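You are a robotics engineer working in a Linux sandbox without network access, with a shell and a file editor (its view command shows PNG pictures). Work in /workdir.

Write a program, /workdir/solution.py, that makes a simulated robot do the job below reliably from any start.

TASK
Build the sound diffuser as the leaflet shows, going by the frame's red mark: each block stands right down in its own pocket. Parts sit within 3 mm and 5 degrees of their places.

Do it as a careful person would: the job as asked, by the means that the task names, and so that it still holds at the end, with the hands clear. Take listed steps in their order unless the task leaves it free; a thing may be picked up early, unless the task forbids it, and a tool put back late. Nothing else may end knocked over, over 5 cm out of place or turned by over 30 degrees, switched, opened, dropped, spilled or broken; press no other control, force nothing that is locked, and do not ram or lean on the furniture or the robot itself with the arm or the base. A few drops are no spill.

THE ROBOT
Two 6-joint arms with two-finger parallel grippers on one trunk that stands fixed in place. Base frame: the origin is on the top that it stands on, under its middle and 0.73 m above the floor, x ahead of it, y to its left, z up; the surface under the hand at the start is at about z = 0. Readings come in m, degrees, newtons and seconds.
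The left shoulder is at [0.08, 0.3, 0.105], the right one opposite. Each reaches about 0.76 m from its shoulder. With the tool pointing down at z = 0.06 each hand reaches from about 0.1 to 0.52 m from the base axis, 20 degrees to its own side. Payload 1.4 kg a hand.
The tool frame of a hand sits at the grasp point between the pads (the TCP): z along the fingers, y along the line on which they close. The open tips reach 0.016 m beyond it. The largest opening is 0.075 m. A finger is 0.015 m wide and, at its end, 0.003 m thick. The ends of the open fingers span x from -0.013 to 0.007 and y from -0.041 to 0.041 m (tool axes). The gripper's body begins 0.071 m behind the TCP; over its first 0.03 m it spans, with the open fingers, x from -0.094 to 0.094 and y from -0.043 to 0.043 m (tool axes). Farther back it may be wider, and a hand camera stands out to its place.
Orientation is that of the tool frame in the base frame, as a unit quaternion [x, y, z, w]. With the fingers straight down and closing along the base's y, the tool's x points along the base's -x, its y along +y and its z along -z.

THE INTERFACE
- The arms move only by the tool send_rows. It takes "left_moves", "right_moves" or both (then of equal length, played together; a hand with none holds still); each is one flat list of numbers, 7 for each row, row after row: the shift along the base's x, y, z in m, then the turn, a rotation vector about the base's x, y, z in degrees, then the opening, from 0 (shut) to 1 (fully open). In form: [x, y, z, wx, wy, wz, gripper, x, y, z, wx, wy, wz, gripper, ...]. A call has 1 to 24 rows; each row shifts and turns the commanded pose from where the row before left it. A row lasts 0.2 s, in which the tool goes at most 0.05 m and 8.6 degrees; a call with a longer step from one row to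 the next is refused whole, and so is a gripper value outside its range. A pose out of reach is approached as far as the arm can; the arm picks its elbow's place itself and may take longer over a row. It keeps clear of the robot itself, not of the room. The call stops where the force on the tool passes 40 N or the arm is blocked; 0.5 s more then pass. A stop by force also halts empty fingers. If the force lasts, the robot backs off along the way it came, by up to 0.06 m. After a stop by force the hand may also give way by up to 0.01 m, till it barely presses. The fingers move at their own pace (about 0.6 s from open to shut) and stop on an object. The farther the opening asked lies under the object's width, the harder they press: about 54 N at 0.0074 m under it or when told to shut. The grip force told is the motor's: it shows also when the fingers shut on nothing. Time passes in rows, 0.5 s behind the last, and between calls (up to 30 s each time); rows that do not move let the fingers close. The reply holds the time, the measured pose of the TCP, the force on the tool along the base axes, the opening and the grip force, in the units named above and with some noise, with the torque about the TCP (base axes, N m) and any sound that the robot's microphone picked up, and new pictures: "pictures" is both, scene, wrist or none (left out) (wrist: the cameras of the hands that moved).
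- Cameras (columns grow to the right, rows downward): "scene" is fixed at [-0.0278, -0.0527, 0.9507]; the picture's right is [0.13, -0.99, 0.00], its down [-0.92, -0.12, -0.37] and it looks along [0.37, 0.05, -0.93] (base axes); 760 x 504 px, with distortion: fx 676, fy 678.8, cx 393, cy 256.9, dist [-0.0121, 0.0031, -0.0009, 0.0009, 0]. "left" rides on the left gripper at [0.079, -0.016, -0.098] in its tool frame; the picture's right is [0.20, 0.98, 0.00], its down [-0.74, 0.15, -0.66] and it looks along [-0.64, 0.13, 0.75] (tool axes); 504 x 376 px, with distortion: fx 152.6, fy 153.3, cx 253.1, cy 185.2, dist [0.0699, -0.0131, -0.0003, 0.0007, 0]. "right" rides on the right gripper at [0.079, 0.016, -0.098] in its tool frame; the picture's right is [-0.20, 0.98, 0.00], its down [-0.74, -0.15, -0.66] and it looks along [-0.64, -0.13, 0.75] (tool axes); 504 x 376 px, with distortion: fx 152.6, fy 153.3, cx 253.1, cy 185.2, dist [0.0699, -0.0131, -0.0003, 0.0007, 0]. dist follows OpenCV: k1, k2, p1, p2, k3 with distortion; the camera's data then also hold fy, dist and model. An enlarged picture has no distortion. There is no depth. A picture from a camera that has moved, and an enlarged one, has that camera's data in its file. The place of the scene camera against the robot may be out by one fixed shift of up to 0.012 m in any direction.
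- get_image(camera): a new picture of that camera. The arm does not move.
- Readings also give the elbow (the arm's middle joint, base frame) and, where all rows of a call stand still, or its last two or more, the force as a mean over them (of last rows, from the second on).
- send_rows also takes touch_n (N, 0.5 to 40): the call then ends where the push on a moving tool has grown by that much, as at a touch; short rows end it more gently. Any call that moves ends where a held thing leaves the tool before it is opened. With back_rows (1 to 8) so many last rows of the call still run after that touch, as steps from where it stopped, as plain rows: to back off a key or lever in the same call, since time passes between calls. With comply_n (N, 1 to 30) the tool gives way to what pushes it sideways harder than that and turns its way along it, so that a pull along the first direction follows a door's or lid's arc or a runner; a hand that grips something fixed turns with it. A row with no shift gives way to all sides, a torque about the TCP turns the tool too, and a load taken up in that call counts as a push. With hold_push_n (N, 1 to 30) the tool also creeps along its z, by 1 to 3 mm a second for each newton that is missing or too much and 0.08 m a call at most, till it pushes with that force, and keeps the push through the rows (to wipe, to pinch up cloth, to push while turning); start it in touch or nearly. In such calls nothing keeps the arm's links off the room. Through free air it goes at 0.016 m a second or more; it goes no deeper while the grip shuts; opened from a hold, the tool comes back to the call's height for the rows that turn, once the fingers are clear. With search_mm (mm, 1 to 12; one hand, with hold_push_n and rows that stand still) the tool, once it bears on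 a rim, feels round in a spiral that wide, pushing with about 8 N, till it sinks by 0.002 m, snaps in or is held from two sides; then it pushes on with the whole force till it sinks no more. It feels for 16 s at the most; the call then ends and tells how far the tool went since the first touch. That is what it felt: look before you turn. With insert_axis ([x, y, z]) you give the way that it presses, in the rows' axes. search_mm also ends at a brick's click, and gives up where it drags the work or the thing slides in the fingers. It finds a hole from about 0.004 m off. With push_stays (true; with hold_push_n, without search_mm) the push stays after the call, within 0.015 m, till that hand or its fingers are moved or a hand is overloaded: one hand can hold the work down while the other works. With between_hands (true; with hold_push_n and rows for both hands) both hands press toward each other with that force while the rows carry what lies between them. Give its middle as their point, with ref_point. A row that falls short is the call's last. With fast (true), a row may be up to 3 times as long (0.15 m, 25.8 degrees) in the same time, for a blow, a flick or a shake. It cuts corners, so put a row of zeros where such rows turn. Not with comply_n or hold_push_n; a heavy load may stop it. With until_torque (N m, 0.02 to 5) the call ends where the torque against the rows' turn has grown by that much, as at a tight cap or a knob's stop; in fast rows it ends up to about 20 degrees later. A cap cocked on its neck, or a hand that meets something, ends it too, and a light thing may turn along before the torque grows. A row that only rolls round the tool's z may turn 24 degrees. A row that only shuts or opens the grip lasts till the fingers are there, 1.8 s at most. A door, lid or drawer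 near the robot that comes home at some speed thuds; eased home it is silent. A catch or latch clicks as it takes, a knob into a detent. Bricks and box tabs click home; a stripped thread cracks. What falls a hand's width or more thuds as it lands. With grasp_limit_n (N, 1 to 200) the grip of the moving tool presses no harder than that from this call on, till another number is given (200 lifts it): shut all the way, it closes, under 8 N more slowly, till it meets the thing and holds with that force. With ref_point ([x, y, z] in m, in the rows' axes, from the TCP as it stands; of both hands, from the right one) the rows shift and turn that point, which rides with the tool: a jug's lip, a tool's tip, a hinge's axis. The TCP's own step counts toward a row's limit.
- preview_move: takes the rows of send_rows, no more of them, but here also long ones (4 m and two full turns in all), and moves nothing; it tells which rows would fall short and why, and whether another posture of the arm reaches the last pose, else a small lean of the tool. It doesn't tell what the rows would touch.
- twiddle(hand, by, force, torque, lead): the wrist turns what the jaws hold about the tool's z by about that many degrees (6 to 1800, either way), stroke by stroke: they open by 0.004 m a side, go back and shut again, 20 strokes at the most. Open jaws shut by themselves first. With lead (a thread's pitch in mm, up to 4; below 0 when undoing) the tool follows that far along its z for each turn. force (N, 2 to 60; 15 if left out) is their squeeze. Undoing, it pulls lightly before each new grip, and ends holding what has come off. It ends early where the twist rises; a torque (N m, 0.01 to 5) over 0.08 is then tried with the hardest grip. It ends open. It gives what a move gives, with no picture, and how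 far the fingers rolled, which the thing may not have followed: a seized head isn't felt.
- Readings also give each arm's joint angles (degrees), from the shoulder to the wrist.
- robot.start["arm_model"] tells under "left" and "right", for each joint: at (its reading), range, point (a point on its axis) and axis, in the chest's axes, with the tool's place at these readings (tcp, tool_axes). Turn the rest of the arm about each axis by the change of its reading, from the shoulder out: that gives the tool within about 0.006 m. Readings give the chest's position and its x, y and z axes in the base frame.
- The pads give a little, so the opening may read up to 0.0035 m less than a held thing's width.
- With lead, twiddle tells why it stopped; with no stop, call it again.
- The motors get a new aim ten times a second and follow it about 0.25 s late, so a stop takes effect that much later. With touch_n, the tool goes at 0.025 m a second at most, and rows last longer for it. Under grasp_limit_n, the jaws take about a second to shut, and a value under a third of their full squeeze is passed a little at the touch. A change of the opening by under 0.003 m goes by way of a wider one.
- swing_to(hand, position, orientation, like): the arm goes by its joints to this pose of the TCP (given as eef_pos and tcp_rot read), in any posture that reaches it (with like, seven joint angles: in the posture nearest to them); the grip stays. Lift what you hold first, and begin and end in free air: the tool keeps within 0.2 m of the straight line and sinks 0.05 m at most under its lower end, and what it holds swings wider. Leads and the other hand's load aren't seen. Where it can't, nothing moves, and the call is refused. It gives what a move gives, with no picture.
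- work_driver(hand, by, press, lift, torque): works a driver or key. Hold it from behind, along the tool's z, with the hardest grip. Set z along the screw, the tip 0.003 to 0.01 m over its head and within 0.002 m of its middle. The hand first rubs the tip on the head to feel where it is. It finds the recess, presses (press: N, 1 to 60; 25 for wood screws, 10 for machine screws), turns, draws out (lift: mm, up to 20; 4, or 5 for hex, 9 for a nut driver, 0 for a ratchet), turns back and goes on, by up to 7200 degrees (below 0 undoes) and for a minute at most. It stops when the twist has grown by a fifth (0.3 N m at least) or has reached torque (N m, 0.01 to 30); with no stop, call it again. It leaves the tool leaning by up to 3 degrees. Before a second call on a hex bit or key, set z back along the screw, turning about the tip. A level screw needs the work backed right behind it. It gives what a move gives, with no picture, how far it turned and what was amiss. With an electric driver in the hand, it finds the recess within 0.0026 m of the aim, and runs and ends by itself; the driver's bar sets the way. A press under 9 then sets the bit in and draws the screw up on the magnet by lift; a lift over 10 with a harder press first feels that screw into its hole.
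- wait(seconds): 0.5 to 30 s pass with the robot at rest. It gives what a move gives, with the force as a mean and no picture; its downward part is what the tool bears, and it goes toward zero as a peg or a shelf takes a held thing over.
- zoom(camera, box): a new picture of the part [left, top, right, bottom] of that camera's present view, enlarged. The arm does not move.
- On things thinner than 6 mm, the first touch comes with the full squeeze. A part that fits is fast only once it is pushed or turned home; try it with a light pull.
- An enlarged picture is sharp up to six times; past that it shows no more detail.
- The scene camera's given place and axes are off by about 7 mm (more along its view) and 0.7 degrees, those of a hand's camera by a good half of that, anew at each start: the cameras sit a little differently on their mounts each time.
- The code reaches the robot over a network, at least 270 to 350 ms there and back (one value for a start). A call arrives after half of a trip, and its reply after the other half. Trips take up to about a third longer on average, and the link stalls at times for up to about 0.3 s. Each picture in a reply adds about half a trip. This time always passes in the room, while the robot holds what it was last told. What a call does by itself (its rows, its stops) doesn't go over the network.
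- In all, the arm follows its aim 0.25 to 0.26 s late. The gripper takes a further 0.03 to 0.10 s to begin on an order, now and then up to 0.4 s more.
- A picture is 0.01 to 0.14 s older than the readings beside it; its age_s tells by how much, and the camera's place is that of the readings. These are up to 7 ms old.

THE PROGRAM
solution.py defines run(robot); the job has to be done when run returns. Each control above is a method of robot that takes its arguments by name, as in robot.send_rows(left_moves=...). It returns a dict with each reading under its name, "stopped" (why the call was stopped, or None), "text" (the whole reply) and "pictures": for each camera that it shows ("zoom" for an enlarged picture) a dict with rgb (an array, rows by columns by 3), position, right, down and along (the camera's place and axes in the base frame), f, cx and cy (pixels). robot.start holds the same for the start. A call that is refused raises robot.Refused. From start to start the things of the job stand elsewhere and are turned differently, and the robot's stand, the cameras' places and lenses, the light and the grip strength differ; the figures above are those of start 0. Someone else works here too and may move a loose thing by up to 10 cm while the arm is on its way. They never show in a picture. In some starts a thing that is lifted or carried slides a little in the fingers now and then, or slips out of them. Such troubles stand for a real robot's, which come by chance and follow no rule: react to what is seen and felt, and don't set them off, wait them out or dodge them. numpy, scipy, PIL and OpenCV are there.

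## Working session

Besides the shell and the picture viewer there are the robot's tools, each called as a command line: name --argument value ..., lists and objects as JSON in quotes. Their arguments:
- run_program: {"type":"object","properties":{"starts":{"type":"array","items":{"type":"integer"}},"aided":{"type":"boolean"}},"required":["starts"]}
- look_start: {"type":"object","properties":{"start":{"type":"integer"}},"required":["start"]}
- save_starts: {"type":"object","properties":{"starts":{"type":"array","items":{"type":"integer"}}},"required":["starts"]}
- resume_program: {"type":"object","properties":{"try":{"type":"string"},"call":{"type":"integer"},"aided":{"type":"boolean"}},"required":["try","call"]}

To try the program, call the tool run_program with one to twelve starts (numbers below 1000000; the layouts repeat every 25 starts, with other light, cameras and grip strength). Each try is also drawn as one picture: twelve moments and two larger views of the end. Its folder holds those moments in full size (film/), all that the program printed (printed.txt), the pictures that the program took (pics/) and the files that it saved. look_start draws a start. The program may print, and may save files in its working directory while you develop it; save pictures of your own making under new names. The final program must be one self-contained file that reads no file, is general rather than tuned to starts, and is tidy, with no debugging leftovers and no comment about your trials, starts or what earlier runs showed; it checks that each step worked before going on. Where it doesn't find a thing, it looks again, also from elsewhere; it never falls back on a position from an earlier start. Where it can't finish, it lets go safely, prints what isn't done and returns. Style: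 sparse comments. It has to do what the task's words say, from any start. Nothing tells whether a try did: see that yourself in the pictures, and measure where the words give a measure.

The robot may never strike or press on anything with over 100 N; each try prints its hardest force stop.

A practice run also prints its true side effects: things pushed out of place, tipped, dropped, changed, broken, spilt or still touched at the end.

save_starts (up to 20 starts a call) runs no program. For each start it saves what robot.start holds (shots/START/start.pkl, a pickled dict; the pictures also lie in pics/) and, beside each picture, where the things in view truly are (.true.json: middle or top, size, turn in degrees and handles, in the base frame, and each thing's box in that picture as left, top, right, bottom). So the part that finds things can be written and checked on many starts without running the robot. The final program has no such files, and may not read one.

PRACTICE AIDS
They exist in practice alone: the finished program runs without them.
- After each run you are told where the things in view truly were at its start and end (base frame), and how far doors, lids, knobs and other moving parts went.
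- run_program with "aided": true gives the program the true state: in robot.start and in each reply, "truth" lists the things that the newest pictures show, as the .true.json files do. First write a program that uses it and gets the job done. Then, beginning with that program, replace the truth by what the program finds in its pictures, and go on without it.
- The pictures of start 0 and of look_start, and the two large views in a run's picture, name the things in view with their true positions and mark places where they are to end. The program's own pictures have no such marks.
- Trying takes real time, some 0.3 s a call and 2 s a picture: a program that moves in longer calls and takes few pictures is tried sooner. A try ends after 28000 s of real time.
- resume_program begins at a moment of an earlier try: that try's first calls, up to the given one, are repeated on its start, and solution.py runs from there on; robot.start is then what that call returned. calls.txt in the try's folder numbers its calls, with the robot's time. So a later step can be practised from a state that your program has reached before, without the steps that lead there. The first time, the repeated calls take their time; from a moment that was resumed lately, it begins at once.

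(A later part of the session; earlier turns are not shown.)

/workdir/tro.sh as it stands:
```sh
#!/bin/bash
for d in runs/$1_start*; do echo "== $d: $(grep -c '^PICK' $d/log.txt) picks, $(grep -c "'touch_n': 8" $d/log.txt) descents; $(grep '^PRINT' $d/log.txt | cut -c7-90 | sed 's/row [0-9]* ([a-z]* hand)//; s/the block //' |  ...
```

run_program --starts '[100,101,102,103,106,109,110,111,112,114,121,122]' --aided true

```text
start 100: the program ran to its end; ended at 755 s after 446 calls; force stops 0; side effects: none; picture: runs/022_start100/film.png
truly, at the start (base frame, m): diffuser frame middle [0.275, 0.037, 0.016], turned -89.0 degrees; short block middle [0.177, -0.158, 0.015], turned -58.0 degrees; short block middle [0.113, 0.113, 0.015], turned -77.0 degrees; short block middle [0.413, 0.343, 0.015], turned -94.0 degrees; short block middle [0.436, 0.119, 0.015], turned -107.0 degrees; medium block middle [0.458, -0.029, 0.028], turned -91.0 degrees; medium block middle [0.394, -0.152, 0.028], turned -103.0 degrees; medium block middle [0.157, 0.288, 0.028], turned -114.0 degrees; medium block middle [0.312, -0.253, 0.028], turned -77.0 degrees; long block middle [0.474, -0.106, 0.04], turned 72.0 degrees; long block middle [0.316, 0.208, 0.04], turned -95.0 degrees; long block middle [0.323, 0.301, 0.04], turned -107.0 degrees; long block middle [0.393, -0.256, 0.04], turned -102.0 degrees; extra long block middle [0.482, -0.246, 0.053], turned -96.0 degrees; extra long block middle [0.231, -0.254, 0.053], turned -70.0 degrees; extra long block middle [0.448, 0.197, 0.053], turned 27.0 degrees
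truly, at the end (base frame, m): diffuser frame middle [0.295, 0.072, 0.016], turned -89.0 degrees; short block middle [0.32, 0.003, 0.033], turned -89.0 degrees; short block middle [0.225, 0.048, 0.033], turned -179.0 degrees; short block middle [0.27, 0.142, 0.033], turned -179.0 degrees; short block middle [0.364, 0.097, 0.033], turned -89.0 degrees; medium block middle [0.318, 0.096, 0.046], turned -89.0 degrees; medium block middle [0.366, 0.004, 0.046], turned -89.0 degrees; medium block middle [0.223, 0.141, 0.046], turned -179.0 degrees; medium block middle [0.272, 0.049, 0.046], turned -89.0 degrees; long block middle [0.319, 0.049, 0.058], turned 91.0 degrees; long block middle [0.363, 0.144, 0.058], turned -89.0 degrees; long block middle [0.273, 0.002, 0.058], turned -179.0 degrees; long block middle [0.224, 0.095, 0.058], turned 1.0 degrees; extra long block middle [0.317, 0.143, 0.071], turned 1.0 degrees; extra long block middle [0.227, 0.001, 0.071], turned 1.0 degrees; extra long block middle [0.365, 0.05, 0.071], turned 1.0 degrees
seated 16 calls 446 sim 754.4 real 1209 cpu 82 troubles ['short block: the frame was not where it had been']

start 101: the program ran to its end; ended at 726 s after 441 calls; force stops 0; side effects: none; picture: runs/022_start101/film.png
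truly, at the start (base frame, m): diffuser frame middle [0.278, -0.012, 0.016], turned -90.0 degrees; short block middle [0.206, -0.175, 0.015], turned -64.0 degrees; short block middle [0.19, 0.184, 0.015], turned -98.0 degrees; short block middle [0.405, 0.278, 0.015], turned -81.0 degrees; short block middle [0.369, 0.14, 0.015], turned -47.0 degrees; medium block middle [0.368, -0.234, 0.028], turned -67.0 degrees; medium block middle [0.321, -0.159, 0.028], turned -116.0 degrees; medium block middle [0.103, 0.168, 0.028], turned 17.0 degrees; medium block middle [0.236, -0.296, 0.028], turned -54.0 degrees; long block middle [0.468, -0.055, 0.04], turned -81.0 degrees; long block middle [0.291, 0.134, 0.04], turned -80.0 degrees; long block middle [0.275, 0.234, 0.04], turned -75.0 degrees; long block middle [0.458, -0.214, 0.04], turned 161.0 degrees; extra long block middle [0.465, -0.291, 0.053], turned -93.0 degrees; extra long block middle [0.117, -0.168, 0.053], turned -92.0 degrees; extra long block middle [0.461, 0.124, 0.053], turned -115.0 degrees
truly, at the end (base frame, m): diffuser frame middle [0.278, -0.012, 0.016], turned -90.0 degrees; short block middle [0.301, -0.081, 0.033], turned -90.0 degrees; short block middle [0.348, 0.012, 0.033], turned -91.0 degrees; short block middle [0.255, 0.059, 0.033], turned 180.0 degrees; short block middle [0.208, -0.035, 0.033], turned -90.0 degrees; medium block middle [0.209, 0.059, 0.046], turned 0.0 degrees; medium block middle [0.348, -0.082, 0.046], turned -90.0 degrees; medium block middle [0.302, 0.012, 0.046], turned 0.0 degrees; medium block middle [0.255, -0.035, 0.046], turned 0.0 degrees; long block middle [0.209, 0.012, 0.058], turned 0.0 degrees; long block middle [0.349, 0.058, 0.058],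 turned -90.0 degrees; long block middle [0.302, -0.035, 0.058], turned -90.0 degrees; long block middle [0.255, -0.081, 0.058], turned 180.0 degrees; extra long block middle [0.208, -0.081, 0.071], turned -90.0 degrees; extra long block middle [0.348, -0.036, 0.071], turned -1.0 degrees; extra long block middle [0.255, 0.012, 0.071], turned -90.0 degrees
seated 16 calls 441 sim 726.1 real 1175 cpu 89 troubles []

start 102: the program ran to its end; ended at 775 s after 465 calls; force stops 0; side effects: none; picture: runs/022_start102/film.png
truly, at the start (base frame, m): diffuser frame middle [0.299, 0.031, 0.016], turned -86.0 degrees; short block middle [0.163, -0.139, 0.015], turned -96.0 degrees; short block middle [0.133, 0.14, 0.015], turned -82.0 degrees; short block middle [0.436, 0.28, 0.015], turned 71.0 degrees; short block middle [0.375, 0.183, 0.015], turned -92.0 degrees; medium block middle [0.364, -0.169, 0.028], turned -104.0 degrees; medium block middle [0.279, -0.144, 0.028], turned -94.0 degrees; medium block middle [0.146, 0.283, 0.028], turned -169.0 degrees; medium block middle [0.237, -0.25, 0.028], turned -48.0 degrees; long block middle [0.456, -0.108, 0.04], turned -86.0 degrees; long block middle [0.292, 0.187, 0.04], turned -96.0 degrees; long block middle [0.257, 0.316, 0.04], turned -74.0 degrees; long block middle [0.404, -0.275, 0.04], turned 159.0 degrees; extra long block middle [0.462, -0.201, 0.053], turned -100.0 degrees; extra long block middle [0.147, -0.216, 0.053], turned -77.0 degrees; extra long block middle [0.46, 0.198, 0.053], turned -97.0 degrees
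truly, at the end (base frame, m): diffuser frame middle [0.299, 0.031, 0.016], turned -86.0 degrees; short block middle [0.231, 0.003, 0.033], turned -86.0 degrees; short block middle [0.327, -0.038, 0.033], turned -86.0 degrees; short block middle [0.271, 0.099, 0.033], turned 4.0 degrees; short block middle [0.367, 0.058, 0.033], turned -87.0 degrees; medium block middle [0.321, 0.056, 0.046], turned -86.0 degrees; medium block middle [0.373, -0.035, 0.046], turned -87.0 degrees; medium block middle [0.225, 0.096, 0.046], turned -176.0 degrees; medium block middle [0.277, 0.006, 0.046], turned 4.0 degrees; long block middle [0.324, 0.008, 0.058], turned -87.0 degrees; long block middle [0.364, 0.105, 0.058], turned -86.0 degrees; long block middle [0.28, -0.041, 0.058], turned -177.0 degrees; long block middle [0.228, 0.049, 0.058], turned -176.0 degrees; extra long block middle [0.233, -0.044, 0.071], turned -86.0 degrees; extra long block middle [0.37, 0.012, 0.071], turned -87.0 degrees; extra long block middle [0.318, 0.102, 0.071], turned -87.0 degrees
seated 16 calls 465 sim 774.7 real 1170 cpu 76 troubles ['medium block: a block is not where it was', 'medium block: the fingers have met something']

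start 103: the program ran to its end; ended at 732 s after 460 calls; force stops 0; side effects: none; picture: runs/022_start103/film.png
truly, at the start (base frame, m): diffuser frame middle [0.369, 0.029, 0.016], turned -100.0 degrees; short block middle [0.193, -0.081, 0.015], turned 100.0 degrees; short block middle [0.124, 0.17, 0.015], turned -48.0 degrees; short block middle [0.556, 0.283, 0.015], turned 3.0 degrees; short block middle [0.381, 0.193, 0.015], turned -98.0 degrees; medium block middle [0.372, -0.139, 0.028], turned -65.0 degrees; medium block middle [0.268, -0.138, 0.028], turned -117.0 degrees; medium block middle [0.228, 0.272, 0.028], turned -71.0 degrees; medium block middle [0.246, -0.233, 0.028], turned -94.0 degrees; long block middle [0.47, -0.176, 0.04], turned -96.0 degrees; long block middle [0.289, 0.202, 0.04], turned -67.0 degrees; long block middle [0.331, 0.295, 0.04], turned 21.0 degrees; long block middle [0.376, -0.22, 0.04], turned -100.0 degrees; extra long block middle [0.442, -0.27, 0.053], turned -106.0 degrees; extra long block middle [0.127, -0.072, 0.053], turned 8.0 degrees; extra long block middle [0.454, 0.196, 0.053], turned -75.0 degrees
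truly, at the end (base frame, m): diffuser frame middle [0.368, 0.029, 0.016], turned -100.0 degrees; short block middle [0.296, 0.017, 0.033], turned 80.0 degrees; short block middle [0.38, -0.044, 0.033], turned -100.0 degrees; short block middle [0.358, 0.102, 0.033], turned -9.0 degrees; short block middle [0.442, 0.039, 0.033], turned -100.0 degrees; medium block middle [0.312, 0.11, 0.046], turned -9.0 degrees; medium block middle [0.342, 0.01, 0.046], turned -100.0 degrees; medium block middle [0.396, 0.048, 0.046], turned -100.0 degrees; medium block middle [0.426, -0.053, 0.046], turned -100.0 degrees; long block middle [0.434, -0.006, 0.058], turned -100.0 degrees; long block middle [0.35, 0.055, 0.058], turned -100.0 degrees; long block middle [0.404, 0.094, 0.058], turned -10.0 degrees; long block middle [0.287, -0.028, 0.058], turned -100.0 degrees; extra long block middle [0.334, -0.036, 0.071], turned -100.0 degrees; extra long block middle [0.388, 0.002, 0.071], turned 80.0 degrees; extra long block middle [0.304, 0.063, 0.071], turned -100.0 degrees
seated 16 calls 460 sim 732.2 real 1181 cpu 81 troubles []

start 106: the program ran to its end; ended at 793 s after 461 calls; force stops 0; side effects: none; picture: runs/022_start106/film.png
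truly, at the start (base frame, m): diffuser frame middle [0.338, 0.021, 0.016], turned -88.0 degrees; short block middle [0.154, -0.098, 0.015], turned 77.0 degrees; short block middle [0.184, 0.114, 0.015], turned -97.0 degrees; short block middle [0.463, 0.273, 0.015], turned -101.0 degrees; short block middle [0.364, 0.189, 0.015], turned -141.0 degrees; medium block middle [0.368, -0.167, 0.028], turned -81.0 degrees; medium block middle [0.296, -0.158, 0.028], turned -112.0 degrees; medium block middle [0.231, 0.296, 0.028], turned -89.0 degrees; medium block middle [0.266, -0.234, 0.028], turned 91.0 degrees; long block middle [0.448, -0.127, 0.04], turned -84.0 degrees; long block middle [0.284, 0.198, 0.04], turned -75.0 degrees; long block middle [0.303, 0.314, 0.04], turned -75.0 degrees; long block middle [0.406, -0.257, 0.04], turned -27.0 degrees; extra long block middle [0.489, -0.203, 0.053], turned -108.0 degrees; extra long block middle [0.186, -0.204, 0.053], turned -96.0 degrees; extra long block middle [0.438, 0.175, 0.053], turned 118.0 degrees
truly, at the end (base frame, m): diffuser frame middle [0.338, 0.021, 0.016], turned -88.0 degrees; short block middle [0.363, -0.048, 0.033], turned 92.0 degrees; short block middle [0.269, -0.005, 0.033], turned -88.0 degrees; short block middle [0.407, 0.047, 0.033], turned -88.0 degrees; short block middle [0.312, 0.091, 0.033], turned -178.0 degrees; medium block middle [0.265, 0.089, 0.046], turned 2.0 degrees; medium block middle [0.41, -0.046, 0.046], turned -88.0 degrees; medium block middle [0.316, -0.003, 0.046], turned -178.0 degrees; medium block middle [0.36, 0.045, 0.046], turned 92.0 degrees; long block middle [0.267, 0.042, 0.058], turned -87.0 degrees; long block middle [0.405, 0.094, 0.058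], turned -88.0 degrees; long block middle [0.362, -0.001, 0.058], turned -88.0 degrees; long block middle [0.317, -0.049, 0.058], turned 2.0 degrees; extra long block middle [0.271, -0.051, 0.071], turned -88.0 degrees; extra long block middle [0.314, 0.044, 0.071], turned -88.0 degrees; extra long block middle [0.409, 0.0, 0.071], turned -178.0 degrees
seated 16 calls 461 sim 792.4 real 1220 cpu 86 troubles ['medium block: it has slid in the fingers', 'extra long block: stopped in row 9 (left hand): the he']

start 109: the program ran to its end; ended at 758 s after 446 calls; force stops 0; side effects: none; picture: runs/022_start109/film.png
truly, at the start (base frame, m): diffuser frame middle [0.351, 0.03, 0.016], turned -86.0 degrees; short block middle [0.089, -0.087, 0.015], turned -3.0 degrees; short block middle [0.154, 0.121, 0.015], turned -117.0 degrees; short block middle [0.466, 0.291, 0.015], turned -85.0 degrees; short block middle [0.396, 0.187, 0.015], turned -81.0 degrees; medium block middle [0.381, -0.126, 0.028], turned -106.0 degrees; medium block middle [0.263, -0.126, 0.028], turned -83.0 degrees; medium block middle [0.147, 0.208, 0.028], turned 95.0 degrees; medium block middle [0.312, -0.22, 0.028], turned -65.0 degrees; long block middle [0.466, -0.182, 0.04], turned -93.0 degrees; long block middle [0.295, 0.191, 0.04], turned -83.0 degrees; long block middle [0.312, 0.302, 0.04], turned -110.0 degrees; long block middle [0.38, -0.233, 0.04], turned -100.0 degrees; extra long block middle [0.464, -0.244, 0.053], turned -77.0 degrees; extra long block middle [0.227, -0.249, 0.053], turned -117.0 degrees; extra long block middle [0.465, 0.213, 0.053], turned -96.0 degrees
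truly, at the end (base frame, m): diffuser frame middle [0.351, 0.03, 0.016], turned -86.0 degrees; short block middle [0.282, 0.002, 0.033], turned 3.0 degrees; short block middle [0.42, 0.058, 0.033], turned -86.0 degrees; short block middle [0.324, 0.099, 0.033], turned -86.0 degrees; short block middle [0.379, -0.038, 0.033], turned -86.0 degrees; medium block middle [0.425, -0.035, 0.046], turned -87.0 degrees; medium block middle [0.373, 0.055, 0.046], turned -87.0 degrees; medium block middle [0.329, 0.005, 0.046], turned 94.0 degrees; medium block middle [0.277, 0.095, 0.046], turned 4.0 degrees; long block middle [0.28, 0.049, 0.058], turned -87.0 degrees; long block middle [0.417, 0.104, 0.058], turned -86.0 degrees; long block middle [0.376, 0.008, 0.058], turned -177.0 degrees; long block middle [0.332, -0.041, 0.058], turned -86.0 degrees; extra long block middle [0.422, 0.011, 0.071], turned -86.0 degrees; extra long block middle [0.286, -0.044, 0.071], turned -86.0 degrees; extra long block middle [0.37, 0.101, 0.071], turned -87.0 degrees
seated 16 calls 446 sim 758.2 real 1182 cpu 81 troubles []

start 110: the program ran to its end; ended at 678 s after 409 calls; force stops 0; side effects: none; picture: runs/022_start110/film.png
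truly, at the start (base frame, m): diffuser frame middle [0.311, 0.03, 0.016], turned -92.0 degrees; short block middle [0.186, -0.154, 0.015], turned -82.0 degrees; short block middle [0.099, 0.071, 0.015], turned -74.0 degrees; short block middle [0.381, 0.368, 0.015], turned 155.0 degrees; short block middle [0.38, 0.184, 0.015], turned -101.0 degrees; medium block middle [0.386, -0.123, 0.028], turned 97.0 degrees; medium block middle [0.285, -0.144, 0.028], turned -87.0 degrees; medium block middle [0.148, 0.22, 0.028], turned 66.0 degrees; medium block middle [0.335, -0.23, 0.028], turned -109.0 degrees; long block middle [0.469, -0.063, 0.04], turned 179.0 degrees; long block middle [0.3, 0.178, 0.04], turned -77.0 degrees; long block middle [0.306, 0.267, 0.04], turned -98.0 degrees; long block middle [0.456, -0.162, 0.04], turned -109.0 degrees; extra long block middle [0.487, -0.244, 0.053], turned -122.0 degrees; extra long block middle [0.09, -0.095, 0.053], turned -88.0 degrees; extra long block middle [0.476, 0.165, 0.053], turned -100.0 degrees
truly, at the end (base frame, m): diffuser frame middle [0.311, 0.03, 0.016], turned -92.0 degrees; short block middle [0.331, -0.041, 0.033], turned -93.0 degrees; short block middle [0.24, 0.009, 0.033], turned -92.0 degrees; short block middle [0.382, 0.05, 0.033], turned 88.0 degrees; short block middle [0.29, 0.101, 0.033], turned -92.0 degrees; medium block middle [0.286, 0.008, 0.046], turned 88.0 degrees; medium block middle [0.378, -0.043, 0.046], turned -92.0 degrees; medium block middle [0.244, 0.102, 0.046], turned 178.0 degrees; medium block middle [0.335, 0.052, 0.046], turned -92.0 degrees; long block middle [0.242, 0.056, 0.058], turned -92.0 degrees; long block middle [0.285, -0.039, 0.058], turned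 -92.0 degrees; long block middle [0.384, 0.097, 0.058], turned -93.0 degrees; long block middle [0.334, 0.005, 0.058], turned -92.0 degrees; extra long block middle [0.38, 0.004, 0.071], turned -92.0 degrees; extra long block middle [0.238, -0.038, 0.071], turned -92.0 degrees; extra long block middle [0.337, 0.099, 0.071], turned -93.0 degrees
seated 16 calls 409 sim 678.3 real 1059 cpu 72 troubles ['long block: it has slid in the fingers']

start 111: the program ran to its end; ended at 780 s after 456 calls; force stops 0; side effects: none; picture: runs/022_start111/film.png
truly, at the start (base frame, m): diffuser frame middle [0.327, -0.086, 0.016], turned -88.0 degrees; short block middle [0.147, -0.078, 0.015], turned -116.0 degrees; short block middle [0.104, 0.025, 0.015], turned -122.0 degrees; short block middle [0.572, 0.188, 0.015], turned -68.0 degrees; short block middle [0.368, 0.144, 0.015], turned -65.0 degrees; medium block middle [0.406, -0.258, 0.028], turned -89.0 degrees; medium block middle [0.306, -0.24, 0.028], turned -98.0 degrees; medium block middle [0.154, 0.144, 0.028], turned -76.0 degrees; medium block middle [0.341, -0.314, 0.028], turned -80.0 degrees; long block middle [0.476, -0.246, 0.04], turned -110.0 degrees; long block middle [0.294, 0.063, 0.04], turned -79.0 degrees; long block middle [0.294, 0.19, 0.04], turned -90.0 degrees; long block middle [0.294, -0.386, 0.04], turned 155.0 degrees; extra long block middle [0.454, -0.334, 0.053], turned -78.0 degrees; extra long block middle [0.188, -0.345, 0.053], turned -88.0 degrees; extra long block middle [0.462, 0.066, 0.053], turned 26.0 degrees
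truly, at the end (base frame, m): diffuser frame middle [0.327, -0.086, 0.016], turned -88.0 degrees; short block middle [0.301, -0.017, 0.033], turned -87.0 degrees; short block middle [0.258, -0.113, 0.033], turned -88.0 degrees; short block middle [0.353, -0.155, 0.033], turned -88.0 degrees; short block middle [0.396, -0.06, 0.033], turned -88.0 degrees; medium block middle [0.305, -0.11, 0.046], turned -88.0 degrees; medium block middle [0.349, -0.061, 0.046], turned -88.0 degrees; medium block middle [0.254, -0.019, 0.046], turned -88.0 degrees; medium block middle [0.4, -0.153, 0.046], turned -88.0 degrees; long block middle [0.256, -0.066, 0.058], turned -88.0 degrees; long block middle [0.395, -0.013, 0.058], turned -88.0 degrees; long block middle [0.352, -0.108, 0.058], turned -88.0 degrees; long block middle [0.307, -0.157, 0.058], turned -178.0 degrees; extra long block middle [0.303, -0.064, 0.071], turned 2.0 degrees; extra long block middle [0.347, -0.015, 0.071], turned 3.0 degrees; extra long block middle [0.398, -0.107, 0.071], turned -88.0 degrees
seated 16 calls 456 sim 779.4 real 1226 cpu 77 troubles []

start 112: the program ran to its end; ended at 738 s after 439 calls; force stops 0; side effects: none; picture: runs/022_start112/film.png
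truly, at the start (base frame, m): diffuser frame middle [0.238, -0.028, 0.016], turned -92.0 degrees; short block middle [0.063, -0.078, 0.015], turned 106.0 degrees; short block middle [0.138, 0.137, 0.015], turned -55.0 degrees; short block middle [0.413, 0.249, 0.015], turned -91.0 degrees; short block middle [0.325, 0.14, 0.015], turned -97.0 degrees; medium block middle [0.344, -0.206, 0.028], turned -78.0 degrees; medium block middle [0.265, -0.188, 0.028], turned -130.0 degrees; medium block middle [0.172, 0.244, 0.028], turned -107.0 degrees; medium block middle [0.155, -0.29, 0.028], turned -75.0 degrees; long block middle [0.395, -0.138, 0.04], turned -80.0 degrees; long block middle [0.252, 0.16, 0.04], turned -78.0 degrees; long block middle [0.255, 0.255, 0.04], turned -71.0 degrees; long block middle [0.361, -0.297, 0.04], turned -96.0 degrees; extra long block middle [0.444, -0.291, 0.053], turned -115.0 degrees; extra long block middle [0.084, -0.145, 0.053], turned -87.0 degrees; extra long block middle [0.402, 0.072, 0.053], turned -81.0 degrees
truly, at the end (base frame, m): diffuser frame middle [0.238, -0.028, 0.016], turned -92.0 degrees; short block middle [0.167, -0.048, 0.033], turned 88.0 degrees; short block middle [0.258, -0.099, 0.033], turned -92.0 degrees; short block middle [0.309, -0.007, 0.033], turned -92.0 degrees; short block middle [0.217, 0.043, 0.033], turned -92.0 degrees; medium block middle [0.17, 0.046, 0.046], turned -2.0 degrees; medium block middle [0.305, -0.101, 0.046], turned -92.0 degrees; medium block middle [0.262, -0.005, 0.046], turned 178.0 degrees; medium block middle [0.213, -0.05, 0.046], turned -2.0 degrees; long block middle [0.169, -0.001, 0.058], turned -2.0 degrees; long block middle [0.212, -0.096, 0.058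], turned -93.0 degrees; long block middle [0.261, -0.052, 0.058], turned -92.0 degrees; long block middle [0.311, 0.04, 0.058], turned -3.0 degrees; extra long block middle [0.165, -0.095, 0.071], turned -92.0 degrees; extra long block middle [0.307, -0.054, 0.071], turned -2.0 degrees; extra long block middle [0.264, 0.041, 0.071], turned -92.0 degrees
seated 16 calls 439 sim 737.9 real 1114 cpu 70 troubles ['short block: the block is not made out']

start 114: the program ran to its end; ended at 746 s after 463 calls; force stops 0; side effects: none; picture: runs/022_start114/film.png
truly, at the start (base frame, m): diffuser frame middle [0.343, -0.004, 0.016], turned -87.0 degrees; short block middle [0.184, -0.159, 0.015], turned -24.0 degrees; short block middle [0.179, 0.001, 0.015], turned -42.0 degrees; short block middle [0.542, 0.247, 0.015], turned -9.0 degrees; short block middle [0.348, 0.153, 0.015], turned -85.0 degrees; medium block middle [0.365, -0.17, 0.028], turned -77.0 degrees; medium block middle [0.187, -0.085, 0.028], turned -92.0 degrees; medium block middle [0.192, 0.197, 0.028], turned 167.0 degrees; medium block middle [0.256, -0.165, 0.028], turned -84.0 degrees; long block middle [0.465, -0.209, 0.04], turned -115.0 degrees; long block middle [0.285, 0.16, 0.04], turned -86.0 degrees; long block middle [0.303, 0.27, 0.04], turned -91.0 degrees; long block middle [0.398, -0.297, 0.04], turned -178.0 degrees; extra long block middle [0.481, -0.296, 0.053], turned 127.0 degrees; extra long block middle [0.221, -0.257, 0.053], turned -85.0 degrees; extra long block middle [0.456, 0.157, 0.053], turned -96.0 degrees
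truly, at the end (base frame, m): diffuser frame middle [0.343, -0.004, 0.016], turned -87.0 degrees; short block middle [0.316, 0.065, 0.033], turned -87.0 degrees; short block middle [0.37, -0.074, 0.033], turned -87.0 degrees; short block middle [0.274, -0.031, 0.033], turned -88.0 degrees; short block middle [0.412, 0.022, 0.033], turned -87.0 degrees; medium block middle [0.416, -0.071, 0.046], turned -88.0 degrees; medium block middle [0.321, -0.029, 0.046], turned -88.0 degrees; medium block middle [0.365, 0.02, 0.046], turned -178.0 degrees; medium block middle [0.269, 0.062, 0.046], turned 3.0 degrees; long block middle [0.323, -0.076, 0.058], turned -87.0 degrees; long block middle [0.41, 0.069, 0.058], turned -87.0 degrees; long block middle [0.367, -0.027, 0.058], turned -88.0 degrees; long block middle [0.272, 0.016, 0.058], turned -87.0 degrees; extra long block middle [0.414, -0.025, 0.071], turned -177.0 degrees; extra long block middle [0.276, -0.077, 0.071], turned -87.0 degrees; extra long block middle [0.319, 0.018, 0.071], turned -88.0 degrees
seated 16 calls 463 sim 746.0 real 1165 cpu 79 troubles []

start 121: the program ran to its end; ended at 970 s after 556 calls; force stops 0; side effects: none; picture: runs/022_start121/film.png
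truly, at the start (base frame, m): diffuser frame middle [0.314, -0.053, 0.016], turned -92.0 degrees; short block middle [0.069, -0.111, 0.015], turned 11.0 degrees; short block middle [0.151, -0.009, 0.015], turned -117.0 degrees; short block middle [0.521, 0.197, 0.015], turned 96.0 degrees; short block middle [0.474, 0.004, 0.015], turned -93.0 degrees; medium block middle [0.37, -0.255, 0.028], turned -116.0 degrees; medium block middle [0.284, -0.222, 0.028], turned -85.0 degrees; medium block middle [0.12, 0.089, 0.028], turned -144.0 degrees; medium block middle [0.287, -0.302, 0.028], turned -61.0 degrees; long block middle [0.441, -0.206, 0.04], turned -79.0 degrees; long block middle [0.313, 0.108, 0.04], turned -83.0 degrees; long block middle [0.3, 0.172, 0.04], turned -98.0 degrees; long block middle [0.394, -0.338, 0.04], turned 79.0 degrees; extra long block middle [0.459, -0.299, 0.053], turned -98.0 degrees; extra long block middle [0.217, -0.315, 0.053], turned -75.0 degrees; extra long block middle [0.473, 0.074, 0.053], turned 38.0 degrees
truly, at the end (base frame, m): diffuser frame middle [0.314, -0.053, 0.016], turned -92.0 degrees; short block middle [0.335, -0.124, 0.033], turned 178.0 degrees; short block middle [0.294, 0.018, 0.033], turned -2.0 degrees; short block middle [0.244, -0.075, 0.033], turned -92.0 degrees; medium block middle [0.29, -0.076, 0.046], turned -92.0 degrees; medium block middle [0.382, -0.126, 0.046], turned -92.0 degrees; medium block middle [0.338, -0.031, 0.046], turned -92.0 degrees; medium block middle [0.247, 0.019, 0.046], turned -92.0 degrees; long block middle [0.245, -0.028, 0.058], turned -2.0 degrees; long block middle [0.289, -0.122, 0.058], turned -92.0 degrees; long block middle [0.337, -0.078, 0.058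], turned -2.0 degrees; long block middle [0.387, 0.015, 0.058], turned 87.0 degrees; extra long block middle [0.242, -0.121, 0.071], turned -92.0 degrees; extra long block middle [0.292, -0.029, 0.071], turned -2.0 degrees; extra long block middle [0.464, 0.038, 0.038], turned -2.0 degrees; extra long block middle [0.384, -0.079, 0.071], turned 178.0 degrees
seated 15 calls 556 sim 969.9 real 1417 cpu 126 troubles ['long block: a block is not where it was', 'long block: stopped in row 7 (right hand): the held th', 'long block: stopped in row 7 (left hand): the held thi', 'long block: stopped in row 9 (right hand): the held th', 'extra long block: no clear way']

start 122: the program ran to its end; ended at 247 s after 107 calls; force stops 0; side effects: none; picture: runs/022_start122/film.png
truly, at the start (base frame, m): diffuser frame middle [0.346, -0.001, 0.016], turned -92.0 degrees; short block middle [0.124, -0.063, 0.015], turned -134.0 degrees; short block middle [0.157, 0.017, 0.015], turned -122.0 degrees; short block middle [0.575, 0.243, 0.015], turned -146.0 degrees; short block middle [0.38, 0.153, 0.015], turned -101.0 degrees; medium block middle [0.367, -0.182, 0.028], turned -93.0 degrees; medium block middle [0.266, -0.18, 0.028], turned -82.0 degrees; medium block middle [0.24, 0.247, 0.028], turned 6.0 degrees; medium block middle [0.306, -0.293, 0.028], turned -79.0 degrees; long block middle [0.459, -0.191, 0.04], turned -68.0 degrees; long block middle [0.29, 0.158, 0.04], turned -65.0 degrees; long block middle [0.303, 0.231, 0.04], turned -86.0 degrees; long block middle [0.379, -0.294, 0.04], turned -86.0 degrees; extra long block middle [0.46, -0.296, 0.053], turned -61.0 degrees; extra long block middle [0.118, -0.17, 0.053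], turned -130.0 degrees; extra long block middle [0.461, 0.17, 0.053], turned -88.0 degrees
truly, at the end (base frame, m): diffuser frame middle [0.346, -0.001, 0.016], turned -92.0 degrees; short block middle [0.368, -0.072, 0.033], turned 179.0 degrees; short block middle [0.324, 0.07, 0.033], turned -92.0 degrees; short block middle [0.575, 0.243, 0.015], turned -146.0 degrees; short block middle [0.275, -0.023, 0.033], turned -1.0 degrees; medium block middle [0.367, -0.182, 0.028], turned -93.0 degrees; medium block middle [0.266, -0.18, 0.028], turned -82.0 degrees; medium block middle [0.24, 0.247, 0.028], turned 6.0 degrees; medium block middle [0.306, -0.293, 0.028], turned -79.0 degrees; long block middle [0.459, -0.191, 0.04], turned -68.0 degrees; long block middle [0.29, 0.158, 0.04], turned -65.0 degrees; long block middle [0.303, 0.231, 0.04], turned -86.0 degrees; long block middle [0.379, -0.294, 0.04], turned -86.0 degrees; extra long block middle [0.46, -0.296, 0.053], turned -61.0 degrees; extra long block middle [0.118, -0.17, 0.053], turned -130.0 degrees; extra long block middle [0.461, 0.17, 0.053], turned -88.0 degrees
seated 3 calls 107 sim 247.3 real 396 cpu 37 troubles ['Not in their pockets: short, medium, medium, medium, m']
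```

```bash
cd /workdir && ./tro.sh 022; tail -22 runs/022_start122/log.txt | cut -c1-200; grep -n "^PICK\|^PLACE\|^PRINT\|^DETOUR\|^FORGET\|^SEARCH\|^FOUND\|detour\|^SLID" runs/022_start121/log.txt | tail -75 | cut -c1-170
```

```text
== runs/022_start100: 17 picks, 17 descents; 1 short block: the frame was not where it had been;1 All sixteen blocks stand in their pockets.;
== runs/022_start101: 17 picks, 17 descents; 1 All sixteen blocks stand in their pockets.;
== runs/022_start102: 20 picks, 16 descents; 1 medium block: the fingers have met something;1 medium block: a block is not where it was;1 All sixteen blocks stand in their pockets.;
== runs/022_start103: 19 picks, 17 descents; 1 All sixteen blocks stand in their pockets.;
== runs/022_start106: 19 picks, 16 descents; 1 medium block: it has slid in the fingers;1 extra long block: stopped in : the held thing left the tool; the co;1 All sixteen blocks stand in their pockets.;
== runs/022_start109: 17 picks, 17 descents; 1 All sixteen blocks stand in their pockets.;
== runs/022_start110: 16 picks, 16 descents; 1 long block: it has slid in the fingers;1 All sixteen blocks stand in their pockets.;
== runs/022_start111: 19 picks, 16 descents; 1 All sixteen blocks stand in their pockets.;
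== runs/022_start112: 18 picks, 17 descents; 1 short block: is not made out;1 All sixteen blocks stand in their pockets.;
== runs/022_start114: 19 picks, 17 descents; 1 All sixteen blocks stand in their pockets.;
== runs/022_start121: 31 picks, 15 descents; 8 extra long block: no clear way;2 long block: stopped in : the held thing left the tool; the command;1 long block: stopped in : the held thing left the tool; the commande;1 long block: a block is not where it was;1 Not in their pockets: extra long;
== runs/022_start122: 3 picks, 3 descents; 1 Not in their pockets: short, medium, medium, medium, medium, long, long, long, long,;
  #97 t230 l 2 {'touch_n': 12}  tcp [276.0, -25.0, 85.0] miss [0.7, -0.1, 0.4] F [-0.1, 0.2, -0.6] gap 0.0409 foot [0.86, -0.3, 32.47] tilt [-0.5, 0.7] yaw -0.1
  #98 t232 l 2 {'touch_n': 12}  tcp [275.0, -25.0, 75.0] miss [-0.4, -0.5, 0.9] F [3.0, -2.1, -0.1] gap 0.0409 foot [-0.48, -0.45, 22.85] tilt [0.2, -0.1] yaw -0.0
  #99 look l f 464 drift [-0.3, 0.2, -0.4]
      see b3 True 0.72/0.88 0.74/0.88 0.74/0.88 [0.0, 0.0, -0.0] [-0.0, 0.0, -0.0]
      see frame True 0.57/0.92 0.57/0.92 [-2.2, 1.4, 1.0] [-0.1, -0.0, 0.0]
    => foot [0.61, -1.31, 20.78] tilt [0.4, -0.2] yaw 0.1 held [-7.7, 0.2, 17.6]
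  #100 t234 l 2 {'touch_n': 12}  tcp [276.0, -25.0, 69.0] miss [1.2, 0.0, -2.5] F [2.8, -4.0, -0.1] gap 0.0409 foot [1.15, 0.31, 16.52] tilt [0.1, -0.4] yaw 0.2
  #101 t235 l 2 {'touch_n': 12}  tcp [275.0, -25.0, 73.0] miss [-0.6, -0.4, 1.2] F [-3.8, 3.3, -1.6] gap 0.0409 foot [-0.44, -0.53, 20.25] tilt [-0.2, 0.1] yaw -0.2
  #102 t237 l 3 {'touch_n': 8}  tcp [276.0, -25.0, 55.0] miss [0.6, -0.5, 3.3] F [0.3, 0.4, -0.4] gap 0.0409 foot [0.9, -0.86, 2.37] tilt [-0.3, 0.3] yaw -0.3
  #103 look l f 433 drift [-0.2, 0.1, 0.1]
      see b3 True 0.78/0.87 [0.0, 0.0, -0.0] [-0.1, -0.0, -0.0]
      see frame True 0.60/0.92 0.61/0.91 [-1.3, 1.3, 0.7] [-0.0, 0.1, 0.1]
    => foot [0.16, -0.77, 2.54] tilt [-0.4, 0.4] yaw -0.3 held [-7.7, 0.1, 17.6]
  #104 t239 l 3   tcp [275.0, -25.0, 55.0] miss [0.2, 0.1, -0.2] F [-1.1, 0.2, 0.2] gap 0.049 foot [0.4, -0.65, 2.36] tilt [-0.5, 0.4] yaw -0.4
  #105 t241 l 7   tcp [274.0, -24.0, 101.0] miss [-0.7, 0.6, -3.9] F [0.4, -0.4, -1.3] gap 0.049 
  #106 look l f 403 drift [-0.0, 0.3, -0.1]
      see frame True 0.48/0.89 0.49/0.89 [-0.2, 0.3, 2.1] [0.2, -0.5, 0.3]
SEATED b3 True [0.1, 0.1, -0.4] [0.0, 0.1]
DETOUR [('b0', [580.0, 241.0, 15.0])]
   detour None
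  #107 t247 l 17   tcp [297.0, 363.0, 277.0] miss [-0.4, -0.6, 3.1] F [1.5, -0.5, 3.0] gap 0.049 
PRINT Not in their pockets: short, medium, medium, medium, medium, long, long, long, long, extra long, extra long, extra long, extra long
475:PLACE (0, 0) q [46.0, 34.0, 66.0, 66.0, 14.0, 46.0] cost 0
501:PICK right b10 [319.0, 109.0, 40.0] lean 20 q [56.0, 41.0, 60.0, 64.0, -14.0, -39.0] cost 0.2 cpu 81
511:PLACE (2, 3) q [34.0, -2.0, 113.0, 57.0, -17.0, -52.0] cost 0
514:PRINT long block: stopped in row 7 (right hand): the held thing left the tool; the commanded pose is now the measured one
515:FORGET b10 [322.0, 107.0, 128.0]
518:SEARCH [0.32175003 0.10695409 0.12768473]
524:FORGET b15 [489.0, 57.0, 53.0]
528:FOUND 15 faint [] leaflets [[526.0, -70.0], [466.0, 451.0]]
532:FOUND 15 faint [] leaflets [[526.0, -70.0], [466.0, 451.0]]
536:FOUND 15 faint [] leaflets [[526.0, -70.0], [466.0, 451.0]]
540:FOUND 15 faint [[472.0, 39.0, 34.0]] leaflets [[526.0, -70.0], [466.0, 451.0]]
545:FOUND 16 faint [] leaflets [[526.0, -70.0], [466.0, 451.0]]
546:PICK left b10 [315.0, 98.0, 40.0] lean 20 q [-35.0, 5.0, 110.0, 53.0, 15.0, 42.0] cost 0.2 cpu 99
556:PLACE (2, 3) q [-59.0, 40.0, 58.0, 67.0, 11.0, 26.0] cost 0
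559:PRINT long block: stopped in row 7 (left hand): the held thing left the tool; the commanded pose is now the measured one
560:FORGET b10 [317.0, 94.0, 130.0]
563:SEARCH [0.31683967 0.09383361 0.12996254]
570:FOUND 16 faint [] leaflets [[526.0, -70.0], [466.0, 451.0]]
571:PICK left b10 [312.0, 105.0, 40.0] lean 30 q [-29.0, -1.0, 118.0, 45.0, 24.0, 45.0] cost 0.6 cpu 101
581:PLACE (2, 3) q [-57.0, 30.0, 76.0, 51.0, 17.0, 26.0] cost 0
608:DETOUR [('b8', [261.0, 180.0, 21.0])]
609:   detour b8
610:PICK left b8 [261.0, 180.0, 21.0] lean 64 q [-22.0, 34.0, 93.0, 80.0, 6.0, -17.0] cost 2.3 cpu 104
620:PLACE [370.0, -250.0, 40.0] q [-68.0, 46.0, 74.0, 4.0, -33.0, -25.0] cost 0.0
633:PICK right b8 [371.0, -251.0, 40.0] lean 0 q [5.0, 16.0, 97.0, 67.0, -1.0, 35.0] cost 0.2 cpu 105
644:PLACE (1, 2) q [35.0, 26.0, 80.0, 75.0, -1.0, 37.0] cost 0.8
647:PRINT long block: stopped in row 9 (right hand): the held thing left the tool; the commanded pose is now the measured one
648:FORGET b8 [369.0, -174.0, 137.0]
651:SEARCH [ 0.36916856 -0.17366738  0.13668571]
659:FOUND 16 faint [] leaflets [[526.0, -70.0], [466.0, 451.0]]
660:DETOUR [('b8', [291.0, -216.0, 21.0])]
661:   detour b8
662:PICK right b8 [291.0, -216.0, 21.0] lean 52 q [-13.0, 25.0, 114.0, 67.0, -30.0, 46.0] cost 2.0 cpu 108
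672:PLACE [370.0, -250.0, 40.0] q [26.0, -14.0, 140.0, 19.0, 40.0, 42.0] cost 0.0
687:PICK right b8 [371.0, -247.0, 40.0] lean 0 q [15.0, 15.0, 98.0, 67.0, -1.0, -48.0] cost 0.2 cpu 109
699:PLACE (1, 2) q [43.0, 25.0, 81.0, 75.0, -1.0, -45.0] cost 0.8
724:PICK right b12 [220.0, -314.0, 53.0] lean 10 q [-9.0, -26.0, 128.0, 74.0, 8.0, 66.0] cost 0.0 cpu 112
734:PLACE (2, 1) q [48.0, 18.0, 84.0, 72.0, 7.0, 49.0] cost 0
760:PICK right b13 [129.0, -29.0, 53.0] lean 10 q [76.0, 0.0, 109.0, 62.0, 2.0, 15.0] cost 0.0 cpu 115
770:PLACE (0, 2) q [33.0, 27.0, 72.0, 74.0, 5.0, 35.0] cost 0
796:PICK right b14 [463.0, -300.0, 52.0] lean 10 q [-0.0, 28.0, 74.0, 68.0, 0.0, 7.0] cost 0.0 cpu 118
806:PLACE (3, 3) q [42.0, -4.0, 109.0, 69.0, 6.0, 44.0] cost 0
831:DETOUR [('b15', [470.0, 38.0, 38.0])]
832:   detour b15
833:PICK right b15 [470.0, 38.0, 38.0] lean 130 q [35.0, 56.0, 43.0, 57.0, -17.0, -0.0] cost 3.1 cpu 120
835:PRINT extra long block: no clear way
838:DETOUR [('b15', [470.0, 38.0, 38.0])]
839:   detour b15
840:PICK right b15 [470.0, 38.0, 38.0] lean 130 q [35.0, 56.0, 43.0, 57.0, -17.0, -0.0] cost 6.1 cpu 121
842:PRINT extra long block: no clear way
845:DETOUR [('b15', [470.0, 38.0, 38.0])]
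846:   detour b15
847:PICK right b15 [470.0, 38.0, 38.0] lean 130 q [35.0, 56.0, 43.0, 57.0, -17.0, -0.0] cost 9.1 cpu 122
849:PRINT extra long block: no clear way
852:DETOUR [('b15', [470.0, 38.0, 38.0])]
853:   detour b15
854:PICK right b15 [470.0, 38.0, 38.0] lean 130 q [35.0, 56.0, 43.0, 57.0, -17.0, -0.0] cost 12.1 cpu 123
856:PRINT extra long block: no clear way
859:DETOUR [('b15', [470.0, 38.0, 38.0])]
860:   detour b15
861:PICK right b15 [470.0, 38.0, 38.0] lean 130 q [35.0, 56.0, 43.0, 57.0, -17.0, -0.0] cost 15.1 cpu 123
863:PRINT extra long block: no clear way
866:DETOUR [('b15', [470.0, 38.0, 38.0])]
867:   detour b15
868:PICK right b15 [470.0, 38.0, 38.0] lean 130 q [35.0, 56.0, 43.0, 57.0, -17.0, -0.0] cost 18.1 cpu 124
870:PRINT extra long block: no clear way
873:DETOUR [('b15', [470.0, 38.0, 38.0])]
874:   detour b15
875:PICK right b15 [470.0, 38.0, 38.0] lean 130 q [35.0, 56.0, 43.0, 57.0, -17.0, -0.0] cost 21.1 cpu 125
877:PRINT extra long block: no clear way
880:DETOUR [('b15', [470.0, 38.0, 38.0])]
881:   detour b15
882:PICK right b15 [470.0, 38.0, 38.0] lean 130 q [35.0, 56.0, 43.0, 57.0, -17.0, -0.0] cost 24.1 cpu 125
884:PRINT extra long block: no clear way
888:PRINT Not in their pockets: extra long
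```

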